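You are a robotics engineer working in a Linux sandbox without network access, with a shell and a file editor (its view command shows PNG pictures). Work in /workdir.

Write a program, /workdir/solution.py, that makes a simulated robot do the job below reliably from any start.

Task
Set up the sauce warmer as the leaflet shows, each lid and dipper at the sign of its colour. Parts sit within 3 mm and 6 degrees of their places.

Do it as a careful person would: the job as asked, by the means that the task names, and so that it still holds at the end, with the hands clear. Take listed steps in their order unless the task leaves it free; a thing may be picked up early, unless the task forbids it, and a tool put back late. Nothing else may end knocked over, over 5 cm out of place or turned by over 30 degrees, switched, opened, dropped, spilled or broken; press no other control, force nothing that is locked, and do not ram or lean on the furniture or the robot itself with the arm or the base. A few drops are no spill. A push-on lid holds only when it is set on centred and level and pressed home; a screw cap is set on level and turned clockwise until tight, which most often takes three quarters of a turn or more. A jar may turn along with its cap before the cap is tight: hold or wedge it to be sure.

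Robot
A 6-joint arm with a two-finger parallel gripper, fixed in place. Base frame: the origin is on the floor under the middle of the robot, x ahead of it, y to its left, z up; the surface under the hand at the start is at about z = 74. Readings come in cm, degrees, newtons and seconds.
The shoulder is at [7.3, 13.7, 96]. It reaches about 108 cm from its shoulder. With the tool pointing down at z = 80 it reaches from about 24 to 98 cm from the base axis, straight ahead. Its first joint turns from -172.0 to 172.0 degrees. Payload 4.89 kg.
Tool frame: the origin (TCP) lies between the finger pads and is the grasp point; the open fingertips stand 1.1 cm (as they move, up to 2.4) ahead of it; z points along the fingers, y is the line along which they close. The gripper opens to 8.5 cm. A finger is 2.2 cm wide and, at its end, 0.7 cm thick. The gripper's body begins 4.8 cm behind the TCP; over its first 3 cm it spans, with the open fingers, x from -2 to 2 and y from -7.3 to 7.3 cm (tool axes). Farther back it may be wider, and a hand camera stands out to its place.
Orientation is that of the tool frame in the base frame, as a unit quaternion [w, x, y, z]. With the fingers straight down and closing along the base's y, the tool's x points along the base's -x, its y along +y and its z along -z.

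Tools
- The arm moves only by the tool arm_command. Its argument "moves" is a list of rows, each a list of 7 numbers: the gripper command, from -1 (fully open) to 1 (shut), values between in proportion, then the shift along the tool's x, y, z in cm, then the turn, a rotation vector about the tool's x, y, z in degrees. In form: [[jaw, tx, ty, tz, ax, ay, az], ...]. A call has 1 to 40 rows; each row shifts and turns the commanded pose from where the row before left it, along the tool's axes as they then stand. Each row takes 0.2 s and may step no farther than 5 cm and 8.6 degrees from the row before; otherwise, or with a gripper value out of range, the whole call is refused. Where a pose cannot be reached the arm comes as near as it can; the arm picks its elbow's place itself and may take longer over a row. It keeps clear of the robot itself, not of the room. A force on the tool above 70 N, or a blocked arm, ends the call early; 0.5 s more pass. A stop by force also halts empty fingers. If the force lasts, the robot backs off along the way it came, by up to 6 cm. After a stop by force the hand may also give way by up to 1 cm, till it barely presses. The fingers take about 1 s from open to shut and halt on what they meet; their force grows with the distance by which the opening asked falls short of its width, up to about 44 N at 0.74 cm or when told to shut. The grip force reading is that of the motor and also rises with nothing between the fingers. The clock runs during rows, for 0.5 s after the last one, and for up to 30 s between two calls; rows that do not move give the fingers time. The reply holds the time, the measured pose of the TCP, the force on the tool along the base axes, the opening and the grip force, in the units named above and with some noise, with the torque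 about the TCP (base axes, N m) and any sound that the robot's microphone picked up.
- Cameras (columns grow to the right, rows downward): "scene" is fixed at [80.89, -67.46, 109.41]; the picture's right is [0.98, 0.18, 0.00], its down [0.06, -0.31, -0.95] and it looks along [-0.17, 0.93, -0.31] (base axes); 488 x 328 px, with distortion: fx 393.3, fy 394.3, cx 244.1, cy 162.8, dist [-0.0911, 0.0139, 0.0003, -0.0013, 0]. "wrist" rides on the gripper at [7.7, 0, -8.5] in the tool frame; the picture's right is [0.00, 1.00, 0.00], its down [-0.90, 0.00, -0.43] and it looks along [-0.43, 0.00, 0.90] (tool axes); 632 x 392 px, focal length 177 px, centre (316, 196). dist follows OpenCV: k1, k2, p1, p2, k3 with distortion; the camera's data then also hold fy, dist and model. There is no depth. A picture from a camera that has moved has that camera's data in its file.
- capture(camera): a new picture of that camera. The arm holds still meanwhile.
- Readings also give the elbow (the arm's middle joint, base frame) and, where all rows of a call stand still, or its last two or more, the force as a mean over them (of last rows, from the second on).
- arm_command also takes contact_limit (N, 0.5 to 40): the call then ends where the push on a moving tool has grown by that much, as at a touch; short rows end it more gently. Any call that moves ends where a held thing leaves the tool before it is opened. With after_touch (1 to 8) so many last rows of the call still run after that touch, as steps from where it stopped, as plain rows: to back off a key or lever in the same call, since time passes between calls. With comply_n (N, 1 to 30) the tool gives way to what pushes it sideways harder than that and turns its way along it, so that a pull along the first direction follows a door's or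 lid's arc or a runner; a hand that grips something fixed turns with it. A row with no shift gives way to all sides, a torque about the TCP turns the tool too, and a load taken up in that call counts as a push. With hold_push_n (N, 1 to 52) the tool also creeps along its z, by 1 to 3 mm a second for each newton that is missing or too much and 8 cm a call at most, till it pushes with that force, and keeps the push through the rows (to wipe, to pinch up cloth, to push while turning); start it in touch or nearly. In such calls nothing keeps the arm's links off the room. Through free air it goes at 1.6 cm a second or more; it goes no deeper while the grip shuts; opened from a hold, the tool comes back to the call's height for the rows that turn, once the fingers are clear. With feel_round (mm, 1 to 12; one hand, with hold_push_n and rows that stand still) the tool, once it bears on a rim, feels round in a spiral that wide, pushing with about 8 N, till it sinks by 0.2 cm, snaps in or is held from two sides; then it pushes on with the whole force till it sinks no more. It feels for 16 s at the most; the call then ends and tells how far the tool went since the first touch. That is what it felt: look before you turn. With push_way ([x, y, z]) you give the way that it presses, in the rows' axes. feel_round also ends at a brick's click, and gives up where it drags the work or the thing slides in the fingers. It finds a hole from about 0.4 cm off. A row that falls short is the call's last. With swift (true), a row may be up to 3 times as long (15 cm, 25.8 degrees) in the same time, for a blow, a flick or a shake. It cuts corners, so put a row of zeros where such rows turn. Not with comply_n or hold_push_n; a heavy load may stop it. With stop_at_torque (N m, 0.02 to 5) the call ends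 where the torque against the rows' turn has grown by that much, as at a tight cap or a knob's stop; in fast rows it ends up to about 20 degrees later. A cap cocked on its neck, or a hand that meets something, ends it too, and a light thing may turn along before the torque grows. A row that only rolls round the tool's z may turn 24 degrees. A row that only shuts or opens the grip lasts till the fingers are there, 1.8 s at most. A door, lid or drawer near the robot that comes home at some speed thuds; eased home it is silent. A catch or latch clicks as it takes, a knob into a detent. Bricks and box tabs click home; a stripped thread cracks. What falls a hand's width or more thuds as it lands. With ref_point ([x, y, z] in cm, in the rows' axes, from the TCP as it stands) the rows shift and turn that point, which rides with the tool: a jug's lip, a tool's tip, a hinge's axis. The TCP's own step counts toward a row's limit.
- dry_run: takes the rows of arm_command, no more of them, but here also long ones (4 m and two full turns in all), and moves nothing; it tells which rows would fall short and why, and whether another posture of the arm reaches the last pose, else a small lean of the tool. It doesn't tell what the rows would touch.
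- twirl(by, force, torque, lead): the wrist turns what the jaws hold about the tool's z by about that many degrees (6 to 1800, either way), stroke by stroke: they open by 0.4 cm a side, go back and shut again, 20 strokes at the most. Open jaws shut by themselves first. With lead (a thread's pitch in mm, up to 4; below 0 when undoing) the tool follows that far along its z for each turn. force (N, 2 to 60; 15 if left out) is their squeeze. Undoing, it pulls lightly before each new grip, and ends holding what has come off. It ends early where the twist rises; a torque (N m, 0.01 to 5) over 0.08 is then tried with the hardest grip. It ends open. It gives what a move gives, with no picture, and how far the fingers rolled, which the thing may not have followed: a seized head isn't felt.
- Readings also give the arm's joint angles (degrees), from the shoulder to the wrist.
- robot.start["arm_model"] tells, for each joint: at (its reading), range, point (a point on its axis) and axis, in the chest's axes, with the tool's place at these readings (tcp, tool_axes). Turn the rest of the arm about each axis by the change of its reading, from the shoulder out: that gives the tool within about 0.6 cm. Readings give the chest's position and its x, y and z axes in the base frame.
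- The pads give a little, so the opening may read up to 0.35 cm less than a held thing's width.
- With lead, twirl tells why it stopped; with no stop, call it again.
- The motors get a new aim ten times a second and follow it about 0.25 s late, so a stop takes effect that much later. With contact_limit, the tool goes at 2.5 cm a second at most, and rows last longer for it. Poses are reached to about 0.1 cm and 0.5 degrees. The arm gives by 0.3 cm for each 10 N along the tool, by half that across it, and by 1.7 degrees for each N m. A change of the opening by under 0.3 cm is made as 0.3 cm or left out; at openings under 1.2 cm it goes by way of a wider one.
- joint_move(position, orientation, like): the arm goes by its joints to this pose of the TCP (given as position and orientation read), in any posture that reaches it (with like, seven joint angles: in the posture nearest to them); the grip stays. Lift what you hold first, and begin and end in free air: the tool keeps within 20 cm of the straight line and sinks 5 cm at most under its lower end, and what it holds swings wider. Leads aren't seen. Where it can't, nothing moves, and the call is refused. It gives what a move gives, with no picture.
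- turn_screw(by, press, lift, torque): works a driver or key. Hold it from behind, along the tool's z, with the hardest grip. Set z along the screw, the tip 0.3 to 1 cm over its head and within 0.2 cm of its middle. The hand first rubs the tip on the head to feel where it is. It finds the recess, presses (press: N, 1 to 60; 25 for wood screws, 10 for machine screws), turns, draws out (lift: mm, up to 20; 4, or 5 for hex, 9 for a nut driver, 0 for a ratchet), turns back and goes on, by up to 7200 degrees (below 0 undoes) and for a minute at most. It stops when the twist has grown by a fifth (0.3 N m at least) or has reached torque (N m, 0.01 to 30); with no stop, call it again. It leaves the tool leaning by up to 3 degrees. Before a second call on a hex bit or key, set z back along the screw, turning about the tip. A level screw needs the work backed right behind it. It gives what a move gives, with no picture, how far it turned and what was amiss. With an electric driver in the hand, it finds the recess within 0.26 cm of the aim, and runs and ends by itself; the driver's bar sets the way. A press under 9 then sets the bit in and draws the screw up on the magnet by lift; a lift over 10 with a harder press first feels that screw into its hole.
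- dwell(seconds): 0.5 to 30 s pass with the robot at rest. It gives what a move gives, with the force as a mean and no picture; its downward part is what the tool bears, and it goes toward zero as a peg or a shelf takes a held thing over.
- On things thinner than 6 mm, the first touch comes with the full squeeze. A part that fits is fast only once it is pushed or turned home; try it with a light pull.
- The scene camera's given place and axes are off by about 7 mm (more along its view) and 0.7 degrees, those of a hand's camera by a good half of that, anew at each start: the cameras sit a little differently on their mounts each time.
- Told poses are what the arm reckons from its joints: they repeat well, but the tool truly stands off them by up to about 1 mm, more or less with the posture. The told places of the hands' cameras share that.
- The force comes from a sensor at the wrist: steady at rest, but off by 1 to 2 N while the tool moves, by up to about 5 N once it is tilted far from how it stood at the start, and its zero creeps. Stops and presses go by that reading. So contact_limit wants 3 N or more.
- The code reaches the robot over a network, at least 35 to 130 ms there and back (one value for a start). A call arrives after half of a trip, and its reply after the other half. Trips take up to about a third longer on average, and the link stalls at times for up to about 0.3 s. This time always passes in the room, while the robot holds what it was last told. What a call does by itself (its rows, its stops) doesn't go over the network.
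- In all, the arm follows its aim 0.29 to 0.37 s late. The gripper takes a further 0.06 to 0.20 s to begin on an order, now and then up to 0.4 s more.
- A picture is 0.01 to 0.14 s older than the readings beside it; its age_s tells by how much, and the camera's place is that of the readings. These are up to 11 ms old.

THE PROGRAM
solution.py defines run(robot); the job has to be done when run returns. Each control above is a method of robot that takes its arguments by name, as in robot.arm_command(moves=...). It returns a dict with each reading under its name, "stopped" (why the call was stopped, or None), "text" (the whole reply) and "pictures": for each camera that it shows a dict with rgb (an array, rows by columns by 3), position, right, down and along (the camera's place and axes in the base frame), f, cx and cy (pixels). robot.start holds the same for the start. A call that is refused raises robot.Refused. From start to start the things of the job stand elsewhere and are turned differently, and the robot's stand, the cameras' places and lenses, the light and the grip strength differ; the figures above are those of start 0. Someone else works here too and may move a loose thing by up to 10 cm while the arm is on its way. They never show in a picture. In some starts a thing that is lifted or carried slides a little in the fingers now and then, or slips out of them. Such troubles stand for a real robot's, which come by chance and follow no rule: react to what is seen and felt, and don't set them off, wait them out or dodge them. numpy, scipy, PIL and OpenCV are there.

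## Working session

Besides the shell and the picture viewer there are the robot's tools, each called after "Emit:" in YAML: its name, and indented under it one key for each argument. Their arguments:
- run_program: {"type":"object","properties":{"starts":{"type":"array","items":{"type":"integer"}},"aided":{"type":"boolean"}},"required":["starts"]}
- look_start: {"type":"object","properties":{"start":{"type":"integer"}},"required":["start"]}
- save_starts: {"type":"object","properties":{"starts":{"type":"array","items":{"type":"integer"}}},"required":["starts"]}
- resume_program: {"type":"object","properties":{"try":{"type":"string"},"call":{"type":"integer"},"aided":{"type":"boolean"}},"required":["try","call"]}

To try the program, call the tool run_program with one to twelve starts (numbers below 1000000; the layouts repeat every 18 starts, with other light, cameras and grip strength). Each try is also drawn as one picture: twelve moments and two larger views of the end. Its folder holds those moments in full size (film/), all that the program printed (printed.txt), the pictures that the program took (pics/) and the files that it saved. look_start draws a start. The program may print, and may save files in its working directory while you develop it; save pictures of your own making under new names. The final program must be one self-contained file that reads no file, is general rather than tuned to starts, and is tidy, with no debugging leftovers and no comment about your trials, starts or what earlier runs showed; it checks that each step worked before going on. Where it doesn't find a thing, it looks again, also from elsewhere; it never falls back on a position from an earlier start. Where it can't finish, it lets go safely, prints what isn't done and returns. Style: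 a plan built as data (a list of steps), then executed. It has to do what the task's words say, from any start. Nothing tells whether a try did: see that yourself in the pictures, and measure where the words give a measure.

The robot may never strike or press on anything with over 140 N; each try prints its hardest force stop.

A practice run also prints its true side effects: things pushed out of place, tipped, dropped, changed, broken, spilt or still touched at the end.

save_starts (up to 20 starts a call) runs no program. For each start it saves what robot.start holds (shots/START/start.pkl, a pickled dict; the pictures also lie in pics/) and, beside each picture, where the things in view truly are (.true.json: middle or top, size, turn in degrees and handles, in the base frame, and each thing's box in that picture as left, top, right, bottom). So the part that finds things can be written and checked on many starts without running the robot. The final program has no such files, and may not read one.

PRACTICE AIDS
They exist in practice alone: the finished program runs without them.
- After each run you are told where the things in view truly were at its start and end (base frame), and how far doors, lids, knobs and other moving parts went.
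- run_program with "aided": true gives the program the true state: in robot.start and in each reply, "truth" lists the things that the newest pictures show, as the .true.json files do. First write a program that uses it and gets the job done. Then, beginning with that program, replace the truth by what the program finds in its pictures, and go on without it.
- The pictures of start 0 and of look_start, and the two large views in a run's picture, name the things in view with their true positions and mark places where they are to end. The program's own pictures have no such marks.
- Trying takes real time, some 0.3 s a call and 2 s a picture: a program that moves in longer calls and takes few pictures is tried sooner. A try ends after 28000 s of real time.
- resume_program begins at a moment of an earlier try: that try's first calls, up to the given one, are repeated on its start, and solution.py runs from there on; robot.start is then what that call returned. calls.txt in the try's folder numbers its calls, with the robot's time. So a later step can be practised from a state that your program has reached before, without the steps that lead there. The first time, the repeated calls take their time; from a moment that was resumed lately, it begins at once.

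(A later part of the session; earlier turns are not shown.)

View /workdir/runs/065_start116/film.png

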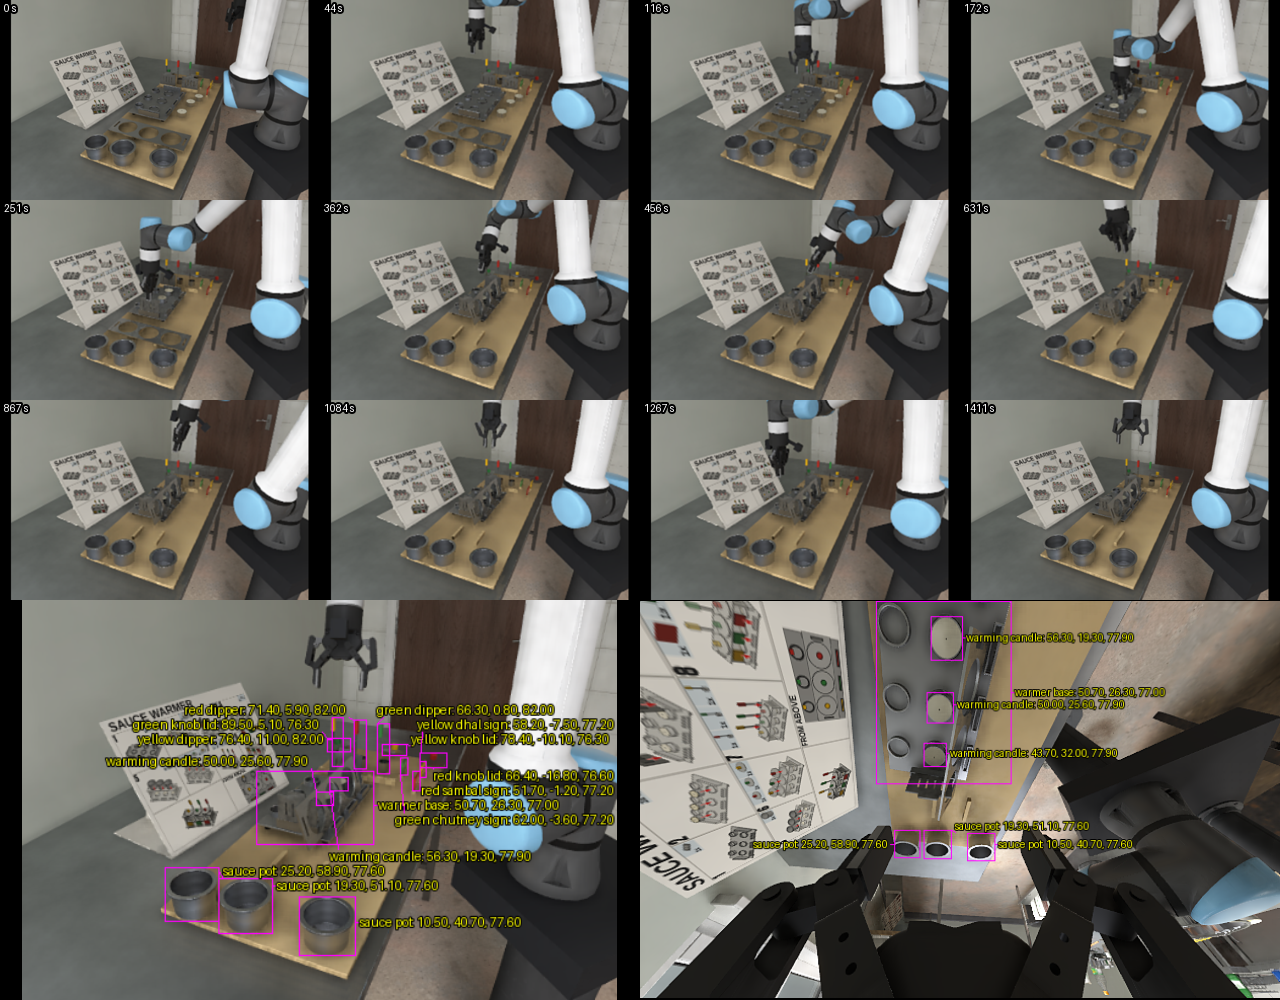

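```bash
cd /workdir && sed -n 150,215p runs/065_start116/calls.txt | cut -c1-150; cat pic.py; ls runs/065_start116/film
```

```text
150 285.9 s arm_command
151 304.7 s arm_command
152 304.8 s capture
153 306.8 s arm_command
154 306.9 s capture
155 309.7 s arm_command
156 309.8 s capture
157 311.6 s arm_command
158 311.7 s capture
159 313.7 s arm_command
160 313.8 s capture
161 316.0 s arm_command
162 321.7 s arm_command
163 323.1 s arm_command
164 325.8 s arm_command
165 325.9 s capture
166 327.6 s arm_command
167 327.9 s dry_run
168 332.4 s arm_command
169 332.5 s capture
170 337.6 s arm_command
171 341.1 s arm_command
172 342.6 s arm_command
173 351.2 s arm_command
174 351.3 s capture
175 351.8 s dry_run
176 357.1 s arm_command
177 358.7 s arm_command
178 361.7 s arm_command
179 361.8 s dry_run
180 364.8 s arm_command
181 364.8 s capture
182 365.0 s dry_run
183 367.3 s arm_command
184 367.4 s capture
185 367.5 s dry_run
186 370.1 s arm_command
187 370.2 s capture
188 370.3 s dry_run
189 372.9 s arm_command
190 373.0 s capture
191 377.8 s dry_run
192 380.7 s arm_command
193 380.8 s capture
194 381.0 s dry_run
195 385.9 s arm_command
196 386.0 s capture
197 386.2 s dry_run
198 394.0 s arm_command
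199 394.1 s capture
200 400.0 s dry_run
201 405.1 s arm_command
202 405.2 s capture
203 405.4 s dry_run
204 407.8 s arm_command
205 407.8 s capture
206 408.0 s dry_run
207 410.5 s arm_command
208 410.6 s capture
209 410.8 s dry_run
210 413.4 s arm_command
211 413.4 s capture
212 425.4 s dry_run
213 428.8 s arm_command
214 428.9 s capture
215 429.1 s dry_run
# pic.py RUN cols scale call...: montage of the wrist pictures taken at these calls
import sys,glob,cv2,numpy as np
d=glob.glob(f'/workdir/runs/{sys.argv[1]}*/')[0]; cols,s=int(sys.argv[2]),float(sys.argv[3])
caps=[int(l.split()[0]) for l in open(d+'calls.txt') if 'capture' in l]; files=sorted((f for f in glob.glob(d+'pics/*_wrist.png') if '/000_' not in f),key=lambda f:int(f.split('/')[-1].split('_')[0])); caps=caps[-len(files):]
ims=[]
for n in map(int,sys.argv[4:]):
    i=int(np.argmin(abs(np.array(caps)-n))); im=cv2.resize((255*(cv2.imread(files[i])/255.)**.8).astype(np.uint8),None,fx=s,fy=s,interpolation=cv2.INTER_AREA if s<1 else cv2.INTER_CUBIC); cv2.putText(im,str(caps[i]),(3,14),0,.5,(0,255,255),1); ims.append(im)
while len(ims)%cols: ims.append(ims[0]*0)
cv2.imwrite('/workdir/v/a.png',np.vstack([np.hstack(ims[i:i+cols]) for i in range(0,len(ims),cols)]))
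00_0s.png
01_44s.png
02_116s.png
03_172s.png
04_251s.png
05_362s.png
06_456s.png
07_631s.png
08_867s.png
09_1084s.png
10_1267s.png
11_1411s.png
```

```bash
cd /workdir && wc -l src/*.py && cat src/m_*.py
```

```text
   258 src/a_geometry.py
   340 src/b_parts.py
    53 src/c_gripper.py
   179 src/d_vision.py
   412 src/e_search.py
   150 src/f_arm.py
   377 src/g_world.py
   238 src/h_scout.py
   325 src/m_worker.py
    31 src/p_plan.py
    11 src/r_run.py
    28 src/t_survey.py
   170 src/x_debug.py
    12 src/y_exp.py
  2584 total
# ---------------------------------------------------------------------------------- handling

SQUEEZE = 0.8       # the fingers are told to close this much farther than the part is wide
ATTEMPTS = 24
LONG_SLIDE = 0.7    # the camera misjudges longer slides by as much as a seat is deep
TOLERANCE = (0.35, 6.0)     # a part seen farther off its place is taken and put in again


class Worker:
    """Carries out the steps of a plan."""

    def __init__(self, robot, plan):
        self.arm, self.plan = Arm(robot), plan
        self.world = World(self.arm.links)
        self.scout = Scout(self.arm, self.world)

    def part_at(self, step):
        """The thing that sits at a step's place, or None."""
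        return next((thing for thing in self.world.things
                     if thing.place is not None and not thing.lost and gap(thing.place, step.place)[0] < 0.01), None)

    def carriers(self, step):
        return [self.part_at(other) for other in self.plan if other.name in step.onto and self.part_at(other)]

    def undone(self):
        return list(itertools.filterfalse(self.part_at, self.plan))

    def go_to_work(self, ready, *then):
        """Takes the hand to where it is ready to go on to some poses; a retry will shun the last of them."""
        self.world.shunned.append(then[-1])
        travel(self.arm, self.world, ready, then)

    def tool_for(self, pose, over=0.0):
        """The tool's pose that holds the load some way over a pose."""
        return raised(pose @ self.world.grasp.tool, over)

    def holds(self):
        """Whether something keeps the fingers from closing as far as they are told to."""
        return self.arm.opening > max(self.world.grasp.width - SQUEEZE, 0) + 0.15

    def pick(self, transfer):
        """Goes to a part, looks at it from near by, grips it and lifts it."""
        arm, world, thing, grasp = self.arm, self.world, transfer.thing, transfer.grasp
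        thing.pose = transfer.source
        arm.set_opening(grasp.opening)
        far, beside, tool = way_in(thing.pose, grasp)
        self.go_to_work(far, beside, *world.way_out(thing, thing.pose, grasp)[::-1], thing.pose @ grasp.tool)
        self.scout.confirm(thing, arm.look())
        far, beside, tool = way_in(thing.pose, grasp)
        over = TOUCH * grasp.grounded
        arm.glide((raised(far, over), 0.5), (raised(beside, over), 0.4), (raised(tool, over), 0.3), contact_limit=8)
        if gap(arm.pose, raised(tool, over))[0] > 0.4:
            arm.glide((far, 1))
            raise Missing([thing], "the fingers met something")
        if grasp.grounded:
            arm.glide((raised(tool, -0.8), 0.1), contact_limit=3)
        arm.set_opening(grasp.width - SQUEEZE)
        if thing.kind.heavy and grasp.rearing:
            grasp = dataclasses.replace(grasp, tool=inverse(thing.pose) @ arm.pose)
        world.things.remove(thing)
        world.load, world.grasp = thing, grasp
        thing.place = None
        if not self.holds() or arm.opening > grasp.width + 0.4:
            self.release()
            raise Missing([thing], "the fingers did not close on it as they should")
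        arm.glide(*[(pose, 0.5) for pose in world.way_up(thing.pose @ grasp.first, thing.pose)])
        self.check_hold(fresh=True)

    def glance(self):
        world = self.world
        if not self.holds():
            raise Trouble("it slipped out of the fingers")
        return Glance(world.grasp.profile or world.load.kind.shape, self.arm.look(), self.arm.pose, world.bodies())

    def check_hold(self, fresh=False):
        """Sees how the part now sits in the fingers; gives the view.

        The edges behind a part can mislead, so a slide counts only if a second view bears it out.
        """
        arm, world, kind = self.arm, self.world, self.world.load.kind
        held, glance = world.carried[1], self.glance()
        if kind.heavy:
            held = glance.fit(held, give=(0.5, 0.5, 0.5, 5, 5, 5), reaches=(10, 8, 6, 4, 3, 2, 1.5, 1.2))
        else:
            held = glance.fit(held, (0.1, 0.07, 0.02, 1.5, 1.5, 1.5)) if fresh else held
            first, slides = glance, [] if world.grasp.blind else glance.slides(held)
            if likeliest_hold(held, slides, [first]) is not held:
                arm.glide((raised(arm.pose, 1.5), 0.5))
                glance = self.glance()
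                held = likeliest_hold(held, slides + glance.slides(held), [first, glance])
        if glance.match(held).edges < 0.15 and kind.steady:
            raise BadHold("it is not to be seen in the fingers")
        sunk = (arm.pose @ (world.carried[1] - held))[2, 3]
        world.grasp = dataclasses.replace(world.grasp, tool=inverse(held))
        if sunk > LONG_SLIDE and kind.steady and not (kind.heavy or world.grasp.makeshift):
            raise BadHold("it has slid far in the fingers")
        glance.view.carried = [(kind.shape, arm.pose @ held)]
        return glance.view

    def release(self):
        """Opens the fingers and draws the hand back."""
        arm, world = self.arm, self.world
        world.load.pose = arm.pose @ inverse(world.grasp.tool)
        world.things.append(world.load)
        world.load = None
        arm.set_opening(world.grasp.opening)
        arm.glide((arm.pose @ shift(0, 0, -2), 0.4), (arm.pose @ shift(0, 0, -BACK_OFF), 1.5))

    def seat(self, step):
        """The step's place, shifted and turned as far as the parts that carry it force it off."""
        base, pose = self.scout.base.pose, self.scout.base.pose @ step.place
        due, found = [], []
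        for carrier in self.carriers(step):
            anchor = np.clip((inverse(carrier.place) @ step.place)[:3, 3], *carrier.kind.shape.bounds)
            due.append(moved(base @ carrier.place, anchor) * (1, 1, 0))
            found.append(moved(carrier.pose, anchor) * (1, 1, 0))
        if not due:
            return pose
        off = np.mean(found, 0) - np.mean(due, 0)
        return nudged(pose, unit(off) * max(norm(off) - self.scout.kinds[step.kind].play, 0),
                      swing(due[-1] - due[0], found[-1] - found[0]))

    def choose_goal(self, goals):
        best = self.world.best_goal(self.world.load, self.world.grasp, goals, self.arm.pose)
        if best is None:
            raise BadHold("as it is held, it cannot be put down there")
        return best[1]

    def aim(self, step, turned):
        """The part's goal, as a view shows both the part and its seat."""
        view = self.check_hold()
        self.scout.confirm(self.scout.base, view)
        for carrier in self.carriers(step):
            self.scout.refit(carrier, [view])
        return self.seat(step) @ turned

    def line_up(self, step, turned):
        """Brings the part just over its seat; gives its goal."""
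        kind = self.world.load.kind
        self.arm.glide((self.tool_for(self.aim(step, turned), kind.entry + HOVER / 2), 0.5))
        goal = self.aim(step, turned)
        foot = kind.shape.outline[kind.shape.outline[:, 2] < 0.01]
        self.arm.settle(self.tool_for(goal, kind.entry + HOVER / 2), moved(self.world.carried[1], foot))
        return goal

    def lower(self, goal):
        """Lowers the part until it touches, or as far as the fingers have room."""
        depth = (self.tool_for(goal, self.world.load.kind.drop or -0.4) - self.arm.pose)[2, 3]
        self.arm.glide((raised(self.arm.pose, depth), 0.12), contact_limit=4)

    def is_home(self, goal):
        """Whether the part in the hand is down in its seat; a heavy one, which tips in the fingers, at both ends."""
        kind, off = self.world.load.kind, self.arm.pose @ self.world.carried[1] - goal
        x, y, z = off[:3, 3]
        if kind.heavy:
            z = moved(off, kind.shape.outline)[:, 2].max()
        return np.hypot(x, y) < 0.4 and -0.5 < z - kind.drop < min(0.55 * kind.entry, 0.45)

    def insert(self, step):
        """Carries the part to the step's place, lowers it into its seat and lets it go.

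        The far end of a heavy part is out of sight, so each new try aims that a little to one side.
        """
        arm, thing, kind = self.arm, self.world.load, self.world.load.kind
        goal = self.choose_goal(kind.equivalents(self.seat(step)))
        turned = inverse(self.seat(step)) @ goal
        self.go_to_work(self.tool_for(goal, kind.entry + 2 * HOVER), self.tool_for(goal))
        onward = -np.sign(self.world.grasp.tool[0, 3]) * kind.heavy * X
        for attempt, aside in enumerate((0, 0.12, -0.12, 0.2)):
            goal = self.line_up(step, turned @ shift(aside * onward))
            self.lower(goal)
            if attempt and not self.is_home(goal):
                arm.follow([arm.pose] * 3, hold_push_n=8, feel_round=3, push_way=(-Z @ arm.pose[:3, :3]).tolist())
                self.check_hold()
            elif kind.heavy or not (arm.stopped or kind.drop):
                self.check_hold()
            if self.is_home(goal):
                self.release()
                thing.pose, thing.place = goal, step.place @ turned
                self.world.shunned.clear()
                return
            arm.glide((raised(arm.pose, (self.tool_for(goal, kind.entry + HOVER) - arm.pose)[2, 3]), 0.3))
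        raise BadHold("it does not go into its seat")

    def set_down(self, goal):
        """Carries the part to a free spot, lowers it until it touches and leaves it there.

        A heavy part goes down in the reverse of the way in which it would come up.
        """
        arm, world, thing = self.arm, self.world, self.world.load

        def way_down():
            over = world.way_out(thing, goal, world.grasp) if thing.kind.heavy else [self.tool_for(goal, 2 * HOVER)]
            return [*over[::-1], self.tool_for(goal)]
        self.go_to_work(*way_down())
        with contextlib.suppress(BadHold):
            self.check_hold()
        if thing.kind.heavy:
            arm.glide(*[(pose, 0.6) for pose in way_down()])
        else:
            arm.glide((self.tool_for(goal, HOVER), 0.5), (self.tool_for(goal, -1.7 * HOVER), 0.12), contact_limit=4)
        self.release()
        self.scout.examine(thing, thing.pose, [])
        if thing.lost:
            raise Missing([thing], "it did not stay as it was put down")

    def put_aside(self):
        """Leaves the part in the hand at a free spot, upright if it can be."""
        world, thing = self.world, self.world.load
        for turn, spot in itertools.product([0 * X, *thing.kind.tumbles], world.free_spots(thing)):
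            goals = [tipped(thing.kind.shape, rest, world.grasp) for rest in world.resting_poses(thing, turn, spot)]
            if best := world.best_goal(thing, world.grasp, goals, self.arm.pose):
                return self.set_down(best[1])
        raise Trouble("there is no spot to put it down")

    def is_at(self, thing, place):
        off, middle = inverse(self.scout.base.pose @ place) @ thing.pose, thing.kind.shape.middle
        turn = norm(spin_of(off)) if thing.kind.symmetry else angle_between(off[:3, 2], Z)
        return norm(moved(off, middle) - middle) < TOLERANCE[0] and turn < TOLERANCE[1]

    def check_seat(self, thing, views):
        """A part counts as seated only while views, or in doubt nearer ones, show it in its place."""
        there = self.scout.refit(thing, views, (0.1, 0.1, 0.05, 1, 1, 3)) and self.is_at(thing, thing.place)
        if not there or len(views) > 1 and self.scout.looks_askew(thing, views):
            self.scout.examine(thing, thing.pose, [])
        if not self.is_at(thing, thing.place):
            thing.place = None

    def fetch(self, step):
        """Picks up a part for the step or, if no grasp would bring it there well, moves it to where one will.

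        A part that lies loose on the warmer or against it would be in the way of others, so it goes first.
        """
        world, kind, base = self.world, self.scout.kinds[step.kind], self.scout.base
        things = [thing for thing in world.things if thing.kind is kind and thing.place is None]
        warmer = [(base.kind.shape, base.pose)]
        things = [thing for thing in things if touches(kind.shape, thing.pose, warmer)][:1] or things
        goals = kind.equivalents(self.seat(step))
        for leeway in (0, 0.25, 0.5):
            if transfer := world.next_move(things, goals, self.arm.pose, leeway):
                break
        else:
            raise Missing(things, "no grasp is clear")
        self.pick(transfer)
        if not any(transfer.goal is goal for goal in goals):
            self.set_down(transfer.goal)

    def attempt(self, step):
        if self.world.load and self.world.grasp.makeshift:
            raise BadHold("it is held in a makeshift way")
        if self.world.load:
            self.check_hold()
        else:
            self.fetch(step)
        if self.world.load:
            self.insert(step)
            view = self.arm.look()
            self.scout.refit(self.scout.base, [view])
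            self.check_seat(self.part_at(step), [view])

    def inspect(self):
        """Looks at the warmer from all round and from above, and checks every part that is not under another."""
        scout, spot = self.scout, moved(inverse(self.world.board), self.scout.base.middle)
        views = [view for turn in (0, -60, -120, 180, 120, 60) for view in scout.look_at(spot, 27, turn, 25)]
        views += scout.look_at(spot, 33)
        scout.refit(scout.base, views)
        done = list(filter(self.part_at, self.plan))
        for step in done:
            if not any(step.name in other.onto + other.over for other in done):
                self.check_seat(self.part_at(step), views)

    def find(self, thing):
        """Finds a lost thing again. It may have stayed in, or fallen into, a seat or a stand for its kind."""
        places = [step.place for step in self.undone() if step.kind == thing.kind.name]
        stands = [pose for shape, pose in self.world.stands.values() if shape is thing.kind.stand]
        self.scout.find_again(thing, [self.scout.base.pose @ place for place in places] + stands)
        thing.place = next((turned for place in places for turned in thing.kind.equivalents(place)
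                            if self.is_at(thing, turned)), None)

    def recover(self, trouble):
        """Gets rid of a bad hold, and finds again what is no longer where it was."""
        world, load = self.world, self.world.load
        for thing in getattr(trouble, "things", []):
            thing.lost = True
        if load and not self.holds():
            self.release()
            load.lost = True
            if load.kind.heavy:
                self.find(self.scout.base)
            self.find(load)
            self.inspect()
        elif load and isinstance(trouble, BadHold) and not world.grasp.wedging:
            self.put_aside()
        for thing in world.things * 2:
            if thing.lost:
                self.find(thing)

    def build(self):
        """Does the steps in their order, going back to any whose part has left its place."""
        attempts, step, trouble = collections.Counter(), self.plan[0], None
        while self.undone() and attempts[step] < ATTEMPTS:
            try:
                self.recover(trouble)
                trouble = None
                if self.undone():
                    step = step if self.world.load else self.undone()[0]
                    self.attempt(step)
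                if not self.undone():
                    self.inspect()
            except Trouble as error:
                print(f"{step.name}: {error}")
                trouble = error
            attempts[step] += trouble.weight if trouble else 1

    def withdraw(self):
        """Leaves what is still in the hand on the board, and takes the hand up and clear."""
        with contextlib.suppress(Trouble):
            if self.world.load and self.holds():
                self.put_aside()
        if not self.world.load or not self.holds():
            self.arm.set_opening(FULL_OPENING)
        rise = max(self.world.board[2, 3] + 30 - self.arm.pose[2, 3], 0)
        self.arm.glide((self.world.above(self.arm.pose, self.arm.pose[2, 3] + rise), 3))
```

```bash
cd /workdir && cat src/g_*.py
```

```text
# ---------------------------------------------------------------------------------- planning

AMPLE = 3.0         # clearances beyond this are not told apart
BACK_OFF = 6.0      # from here, along its axis, the tool goes straight in to a grasp
HOVER = 1.0         # a part is lined up this far over the mouth of its seat
TOUCH = 0.4         # the fingertips feel their way down from this high
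LINK_RADIUS = 6.0
AWKWARD = 4.5       # from this cost of a transfer on, a detour is worth a thought
REGRASP = 1.2       # the cost of putting a part down and taking it anew


@dataclass(eq=False)
class Thing:
    kind: Kind
    pose: np.ndarray
    place: np.ndarray = None        # where it sits in the frame of the warmer's base, once it does
    lost: bool = False              # it is no longer at its pose

    @property
    def middle(self):
        return moved(self.pose, self.kind.shape.middle)


@dataclass(frozen=True, eq=False)
class Transfer:
    """A part's pose and its goal, each turned as suits the grasp."""
    cost: float
    thing: Thing
    grasp: Grasp
    source: np.ndarray
    goal: np.ndarray


def raised(pose, by):
    return shift(0, 0, by) @ pose


def way_in(pose, grasp):
    """The corners of the tool's way to a grasp of a part at a pose."""
    tool = pose @ grasp.first
    beside = tool @ shift(grasp.sidle, 0, 0)
    return [beside @ shift(0, 0, -BACK_OFF), beside, tool]


def lowest(shape, pose):
    return moved(pose, shape.outline)[:, 2].min()


def tipped(shape, rest, grasp):
    """The pose from which a part sinks into a rest: just over it and, if the hand would lie too flat, tipped up."""
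    lean = swing((rest @ grasp.tool)[:3, 2], -Z)
    turn = unit(lean) * min(norm(lean) - 45, 50) * (norm(lean) > 65)
    pose = nudged(rest, turn=turn, about=moved(rest, shape.middle))
    return raised(pose, lowest(shape, rest) + 2 * TOUCH - lowest(shape, pose))


def clearance(balls, bodies):
    """The least distance from balls (rows of x, y, z, radius) to (shape, pose) bodies."""
    least = AMPLE
    low, high = (balls[:, :3] - balls[:, 3:]).min(0), (balls[:, :3] + balls[:, 3:]).max(0)
    for shape, pose in bodies:
        middle = moved(pose, shape.middle)
        if norm(middle - np.clip(middle, low, high)) < shape.radius + least:
            local = (balls[:, :3] - pose[:3, 3]) @ pose[:3, :3]
            near = np.maximum(shape.bounds[0] - local, local - shape.bounds[1]).max(1) < least + balls[:, 3]
            if near.any():
                least = min(least, (shape.distance(local[near]) - balls[near, 3]).min())
    return least


def risk(room):
    """The cost of working with some clearance."""
    return 5 * ramp(room, 1.3, 0) ** 2 if room > 0.12 else np.inf


def placed(balls, poses):
    return np.vstack([np.c_[moved(pose, balls[:, :3]), balls[:, 3]] for pose in poses])


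class World:
    """What stands where, and the grasps and routes that keep clear of it."""

    def __init__(self, links):
        self.links, self.things, self.stands = links, [], {}
        self.board = shift(0, 0, TABLE_HEIGHT + BOARD_THICKNESS)
        self.furniture = []
        self.load = self.grasp = None       # the thing in the hand, which is not among the things
        self.shunned = []                   # tool poses at which the present step has failed
        self.pedestal = blocks((0, 0, 34, 27, 0, 80), (6, 0, 17, 17, 80, 104))

    def bodies(self, *but):
        return ([(thing.kind.shape, thing.pose) for thing in self.things if thing not in but and not thing.lost]
                + [stand for thing, stand in self.stands.items() if not (thing.lost and thing.kind.name == "leaflet")])

    def obstacles(self, *but):
        """All that the hand could hit; the robot's own pedestal comes last."""
        return [*self.bodies(*but), *((shape, self.board) for shape in self.furniture),
                (self.pedestal, np.eye(4))]

    def room_at(self, point):
        """How far a point is from the nearest thing."""
        return clearance(np.array([[*point, 0]]), self.bodies())

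    @property
    def carried(self):
        """The shape in the hand and its pose in the tool's frame, if there is one."""
        return self.load and (self.load.kind.shape, inverse(self.grasp.tool))

    def riders(self, thing):
        """The things that go along when one moves."""
        return [other for other in self.things if thing.kind.name == "base" and other.place is not None]

    def relocate(self, thing, pose):
        change = pose @ inverse(thing.pose)
        for other in [thing, *self.riders(thing)]:
            other.pose = change @ other.pose
        if thing.kind.name == "leaflet":
            self.stands[thing] = thing.kind.stand, pose

    def hand_clearance(self, poses, opening, bodies, load=None):
        """The clearance of the hand, of a (shape, pose) load in it and of the arm at tool poses."""
        solved = [self.links.solve(pose) for pose in poses]
        if min(room for room, _, _ in solved) < 0:
            return -1.0
        balls = hand_balls(round(opening, 1))
        if load:
            balls = np.vstack([balls, np.insert(moved(load[1], load[0].outline), 3, 0.1, axis=1)])
        links = np.insert(np.vstack([points for _, _, points in solved]), 3, LINK_RADIUS, axis=1)
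        return min(clearance(placed(balls, poses), bodies), clearance(links, bodies[:-1]))

    def hidden(self, thing, pose, grasp):
        """How much of the lower end of a held part the hand and other things hide from the camera."""
        outline, tool = thing.kind.shape.outline, pose @ grasp.tool
        eye = moved(tool, CAMERA_IN_TOOL[:3, 3])
        points = moved(pose, outline[outline[:, 2] < 3.5][::3])
        hidden = np.zeros(len(points), bool)
        for shape, at in [(hand_shape(grasp.width), tool), *self.bodies(thing)]:
            if norm(moved(at, shape.middle) - pose[:3, 3]) < shape.radius + 15:
                hidden |= shape.hides(moved(inverse(at), points), moved(inverse(at), eye))
        return hidden.mean()

    def cheapest(self, poses, grasp, rate, near, limit):
        """(cost, pose) for the pose of a part at which a grasp is best, or None."""
        roll_now, ranked, best = self.links.solve(near)[1], [], None
        for pose in poses:
            tool = pose @ grasp.tool
            lean = angle_between(tool[:3, 2], -Z)
            room, roll, _ = self.links.solve(tool) if lean < 70 else (0, 0, 0)
            if room > 0:
                failures = sum(np.less(gap(tool, other), (5, 25)).all() for other in self.shunned)
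                ranked.append((lean / 50 + ramp(room, 4, 0) + abs(roll - roll_now) / 500 + failures, pose))
        for cost, pose in sorted(ranked, key=lambda pair: pair[0]):
            if cost >= limit:
                break
            cost += rate(pose)
            if cost < limit:
                limit, best = cost, (cost, pose)
        return best

    def landed(self, thing, pose):
        """A pose of a part, raised or lowered till it is just over what lies under it."""
        points, fall = moved(pose, thing.kind.shape.points), AMPLE
        for shape, at in self.obstacles(thing):
            enter, leave = shape.crossings(shape.solids, moved(inverse(at), points), -at[2:3, :3])
            fall = enter.min(where=(leave > enter) & (enter > -0.4), initial=fall)
        return raised(pose, 0.2 - fall)

    def way_out(self, thing, pose, grasp):
        """The corners of the tool's way as it lifts a part."""
        if grasp.wedging:
            return [*(pose @ tool for tool in grasp.wedging[1:]), raised(pose @ grasp.tool, 5)]
        stages = [pose]
        if grasp.rearing:
            pivot, up = grasp.rearing
            turn = swing(pose[:3, :3] @ up, Z) / 6
            for _ in range(6):
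                stages.append(self.landed(thing, nudged(stages[-1], turn=turn, about=moved(stages[-1], pivot))))
        return [stage @ grasp.tool for stage in (*stages[1:], raised(stages[-1], 2), raised(stages[-1], 4))]

    def pick_clearance(self, thing, grasp, pose):
        own, (far, beside, tool) = [(thing.kind.shape, pose)], way_in(pose, grasp)
        way = [tool, beside, beside @ shift(0, 0, -2), beside @ shift(0, 0, -4), far]
        balls = hand_balls(round(grasp.opening, 1))
        if (placed(balls, [tool])[:, 2].min() + grasp.grounded < self.board[2, 3] - BOARD_THICKNESS
                or clearance(placed(balls, way), own) < min(0.15, (grasp.opening - grasp.width) / 4)):
            return -1.0
        out, obstacles = self.way_out(thing, pose, grasp), self.obstacles(thing)
        ways = [*way, self.above(far, far[2, 3] + 4)], [*out, raised(out[-1], 3)]
        return min(self.hand_clearance([raised(tool, TOUCH * grasp.grounded) for tool in tools], opening, obstacles)
                   for tools, opening in zip(ways, (grasp.opening, grasp.width)))

    def way_up(self, start, pose):
        """The tool's way as it lifts its load from a pose; from under other things, it first draws it aside."""
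        shape, bodies = self.load.kind.shape, self.bodies()
        way, balls = self.way_out(self.load, pose, self.grasp), np.insert(moved(pose, shape.outline), 3, 0, axis=1)

        def headroom(offset):
            return min(0.6, clearance(placed(balls, [shift(offset + z * Z) for z in np.arange(2.5, 14, 0.5)]), bodies))

        def room(offset):
            tools = [*line(raised(start, 1), shift(offset + Z) @ start, 1), *(shift(offset) @ tool for tool in way)]
            return min(headroom(offset), 0.1 + self.hand_clearance(tools, self.grasp.width, self.obstacles(),
                                                                   self.carried)) - 0.03 * norm(offset)
        if headroom(0 * X) < 0.4 and not self.load.kind.heavy:
            offset = max((far * side for far in (1.5, 3, 5, 8) for side in ring(12)), key=room)
            if room(offset) > headroom(0 * X):
                return [raised(start, 1), shift(offset + Z) @ start, *(shift(offset) @ tool for tool in way)]
        return way

    def place_clearance(self, thing, grasp, goal):
        if thing.kind.heavy and grasp.rearing:
            return self.pick_clearance(thing, grasp, goal)
        tool = raised(goal @ grasp.tool, thing.kind.drop)
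        way = [tool @ shift(0, 0, -by) for by in (0, 2, 4, BACK_OFF)] + [raised(tool, by) for by in (2, 5, 9)]
        allowance = 1.0 if thing.kind.drop else 0.0     # these fingertips end just over the plate
        return min(self.hand_clearance(way[:1], grasp.opening, self.obstacles(thing)) * (1 + 5 * allowance),
                   self.hand_clearance(way[1:], grasp.opening, self.obstacles(thing)))

    def best_source(self, thing, grasp, source, near, limit, leeway=0.0):
        if grasp.grounded and not thing.kind.heavy and abs(source[2, 2]) > 0.5:
            return None
        return self.cheapest(thing.kind.equivalents(source), grasp,
                             lambda pose: risk(self.pick_clearance(thing, grasp, pose) + leeway), near, limit)

    def best_goal(self, thing, grasp, goals, near, limit=np.inf):
        def rate(goal):
            cost = risk(self.place_clearance(thing, grasp, goal))
            return cost if cost > limit else cost + 4 * ramp(
                self.hidden(thing, raised(goal, thing.kind.entry + HOVER / 2), grasp), 0.35, 0.9)
        return self.cheapest(goals, grasp, rate, near, limit)

    def transfer(self, thing, source, goals, near, limit=np.inf, picks=None, makeshifts=False):
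        """The best way to take a part from a pose to one of some others, or None.

        If the grasps that are clear there are known, picks gives the best source for each.
        """
        best = None
        for grasp in sorted(picks or thing.kind.grasps, key=lambda grasp: grasp.cost):
            if not goals or grasp.cost >= limit or grasp.makeshift > makeshifts:
                continue
            pick = picks[grasp] if picks else self.best_source(thing, grasp, source, near, limit - grasp.cost)
            put = pick and self.best_goal(thing, grasp, goals, pick[1] @ grasp.tool, limit - grasp.cost - pick[0])
            if put:
                limit = grasp.cost + pick[0] + put[0]
                best = Transfer(limit, thing, grasp, pick[1], put[1])
        return best

    def free_spots(self, thing):
        """Places on the board with room round them, those in easy reach first."""
        if thing.kind.heavy:
            return [self.stands[thing][1]]
        spots, bodies = [], self.bodies(thing)
        for x, y in itertools.product(range(-39, 40, 3), range(-12, 13, 2)):
            spot = self.board @ shift(x, y, 0)
            room = min(10, *(BOARD_SIZE / 2 + 2 - np.abs([x, y])),
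                       *(shape.distance(moved(inverse(pose), [spot[:3, 3] + Z]))[0] for shape, pose in bodies))
            spots.append((abs(norm((spot[:3, 3] - self.links.shoulder)[:2]) - 55) / 8 - room, spot))
        chosen = []
        for _, spot in sorted(spots, key=lambda pair: pair[0]):
            if len(chosen) < 4 and all(gap(spot, other)[0] > 10 for other in chosen):
                chosen.append(spot)
        return chosen

    def resting_poses(self, thing, turn, spot):
        """Poses, headed every way, in which a part can lie at a spot without touching anything."""
        if thing.kind.heavy:
            return thing.kind.equivalents(spot)
        shape, pose = thing.kind.shape, spin(turn)
        pose = shift(-moved(pose, shape.middle) * (1, 1, 0) - lowest(shape, pose) * Z) @ pose
        poses = [spot @ spin(yaw * Z) @ pose for yaw in range(0, 360, 20)]
        return [pose for pose in poses
                if clearance(np.insert(moved(pose, shape.outline), 3, 0, axis=1), self.bodies(thing)) > 1.5
                and (abs(moved(inverse(self.board) @ pose, shape.outline)[:, :2]) < BOARD_SIZE / 2).all()]

    def stand_up(self, thing, source, spot, near, limit, picks=None):
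        """The best transfer that leaves a part upright at a spot, or None."""
        for tilt in thing.kind.steady:
            goals = self.resting_poses(thing, -tilt * Y, spot)
            if transfer := self.transfer(thing, source, goals, near, limit, picks, makeshifts=True):
                return transfer
        return None

    def lay_down(self, thing, rest, near, limit, picks):
        """The best transfer that leaves a part lying in a rest, or None."""
        best = None
        for grasp, pick in picks.items():
            goal = tipped(thing.kind.shape, rest, grasp)
            if transfer := self.transfer(thing, thing.pose, [goal], near, limit, {grasp: pick}, makeshifts=True):
                best, limit = transfer, transfer.cost
        return best

    def lying_poses(self, thing, spot):
        """Poses in which a fallen part can be laid at a spot; one that can roll stays rolled as it is."""
        turn = max(thing.kind.tumbles[:None if thing.kind.symmetry == 1 else 1],
                   key=lambda turn: spin(turn)[2, :3] @ thing.pose[2, :3])
        return self.resting_poses(thing, turn, spot) if thing.pose[2, 2] < 0.9 else []

    def next_move(self, things, goals, near, leeway=0.0):
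        """The transfer of one of some parts to a goal or, if that is awkward, to a free spot; or None.

        There the part is stood up or, if it has fallen, only laid as suits the grasp after that.
        A way by several moves costs what the worst of them does. With some leeway, the fingers may
        brush other things as they go for the part.
        """
        best, limit, stops = None, np.inf, []
        for thing in things:
            if transfer := self.transfer(thing, thing.pose, goals, near, limit):
                best, limit = transfer, transfer.cost
        for thing in things if limit > AWKWARD else []:
            picks = {grasp: pick for grasp in thing.kind.grasps
                     if (pick := self.best_source(thing, grasp, thing.pose, near, limit, leeway))}
            stops += [(thing, picks, spot) for spot in self.free_spots(thing) if picks]
        for thing, picks, spot in stops:
            if transfer := self.stand_up(thing, thing.pose, spot, near, limit - REGRASP, picks):
                upright = nudged(transfer.goal, turn=swing(transfer.goal[:3, 2], Z))
                then = self.transfer(thing, upright, goals, near)
                cost = max(transfer.cost, then.cost if then else 2 * AWKWARD) + REGRASP
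                best, limit = (transfer, cost) if cost < limit else (best, limit)
        for rank, (thing, picks, spot) in enumerate(stops):
            for rest in self.lying_poses(thing, spot) if limit > 2 * AWKWARD or not rank else []:
                most = limit - 2 * REGRASP
                transfer = self.lay_down(thing, rest, near, most, picks)
                if then := transfer and (self.transfer(thing, rest, goals, near, most)
                                         or self.stand_up(thing, rest, spot, near, most)):
                    best, limit = transfer, max(transfer.cost, then.cost) + 2 * REGRASP
        return best

    def traverse(self, start, goal, bulge):
        """Poses a row apart, on a line or (with a bulge) on an arc round the shoulder.

        The wrist turns the way in which its last joint has room. A heavy load keeps its slope as it does.
        """
        ends = np.array([start[:3, 3], goal[:3, 3]]) - self.links.shoulder
        bearings, radii = np.degrees(np.arctan2(ends[:, 1], ends[:, 0])), norm(ends[:, :2])
        (yaw, lean), (last_yaw, last_lean) = yaw_and_lean(start), yaw_and_lean(goal)
        turn = bearings[1] - bearings[0] - (self.links.solve(goal)[1] - self.links.solve(start)[1])
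        turn += wrapped(last_yaw - yaw - turn)
        length = norm(ends[1] - ends[0]) * (1.3 if bulge else 1) + 2 * abs(bulge)
        count = int(max(length / 3.5, (abs(turn) + norm(last_lean - lean)) / 7.5)) + 1
        poses, swivel = [], turn * Z * bool(self.load and self.load.kind.heavy)
        for part in np.arange(1, count + 1) / count:
            mix = np.array([1 - part, part])
            radius = mix @ radii + bulge * np.sin(np.pi * part)
            at = moved(spin(mix @ bearings * Z), (radius, 0, mix @ ends[:, 2])) if bulge else mix @ ends
            leans = moved(spin(part * swivel), lean), moved(spin((part - 1) * swivel), last_lean)
            poses.append(tool_pose(at + self.links.shoulder, yaw + part * turn, mix @ leans))
        return poses

    def above(self, pose, height):
        """A tool pose straight over one or back along its axis, as near to a height as can be reached."""
        rise = height - pose[2, 3]
        options = (option for by in [rise, *np.arange(rise - 1, 0, -1), 0]
                   for option in (raised(pose, by), pose @ shift(0, 0, by / pose[2, 2])))
        return next((option for option in options if self.links.solve(option)[0] > 0), pose)

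    def routes(self, start, goal, opening, bodies, load=None):
        """Lists of poses that lead over everything to a goal; a load stays as low as is safe."""
        margin, floor = (2.0, min(start[2, 3], goal[2, 3])) if load else (2.5, max(start[2, 3], goal[2, 3]))

        def least_height(pose, low):
            return next((height for height in np.arange(low, floor + 38, 1.5) if self.hand_clearance(
                [self.above(pose, height)], opening, bodies, load) > margin), np.inf)
        for rise, bulge in itertools.product((0, 5, 12, 20), (0, 1, 10, -10)):
            poses = [start, *self.traverse(start, goal, bulge)]
            lows = np.maximum(floor + rise, [start[2, 3], *[0] * (len(poses) - 2), goal[2, 3]])
            least = np.array([*map(least_height, poses, lows)])
            if np.isfinite(least).all():
                apart = abs(np.subtract.outer(*[np.arange(len(poses))] * 2))
                heights = (least - 2.5 * np.maximum(apart - 1, 0)).max(1)
                heights = np.minimum(np.maximum.accumulate(heights), np.maximum.accumulate(heights[::-1])[::-1])
                across = [*map(self.above, poses, heights)]
                across[1:] = [pose for a, b in itertools.pairwise(across) for pose in line(a, b, 4.6)]
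                if all(self.hand_clearance(across[k:k + 4], opening, bodies, load) > 0.7 * margin
                       for k in range(0, len(across), 4)):
                    yield [*line(start, across[0]), *across, *line(across[-1], goal), goal]
```

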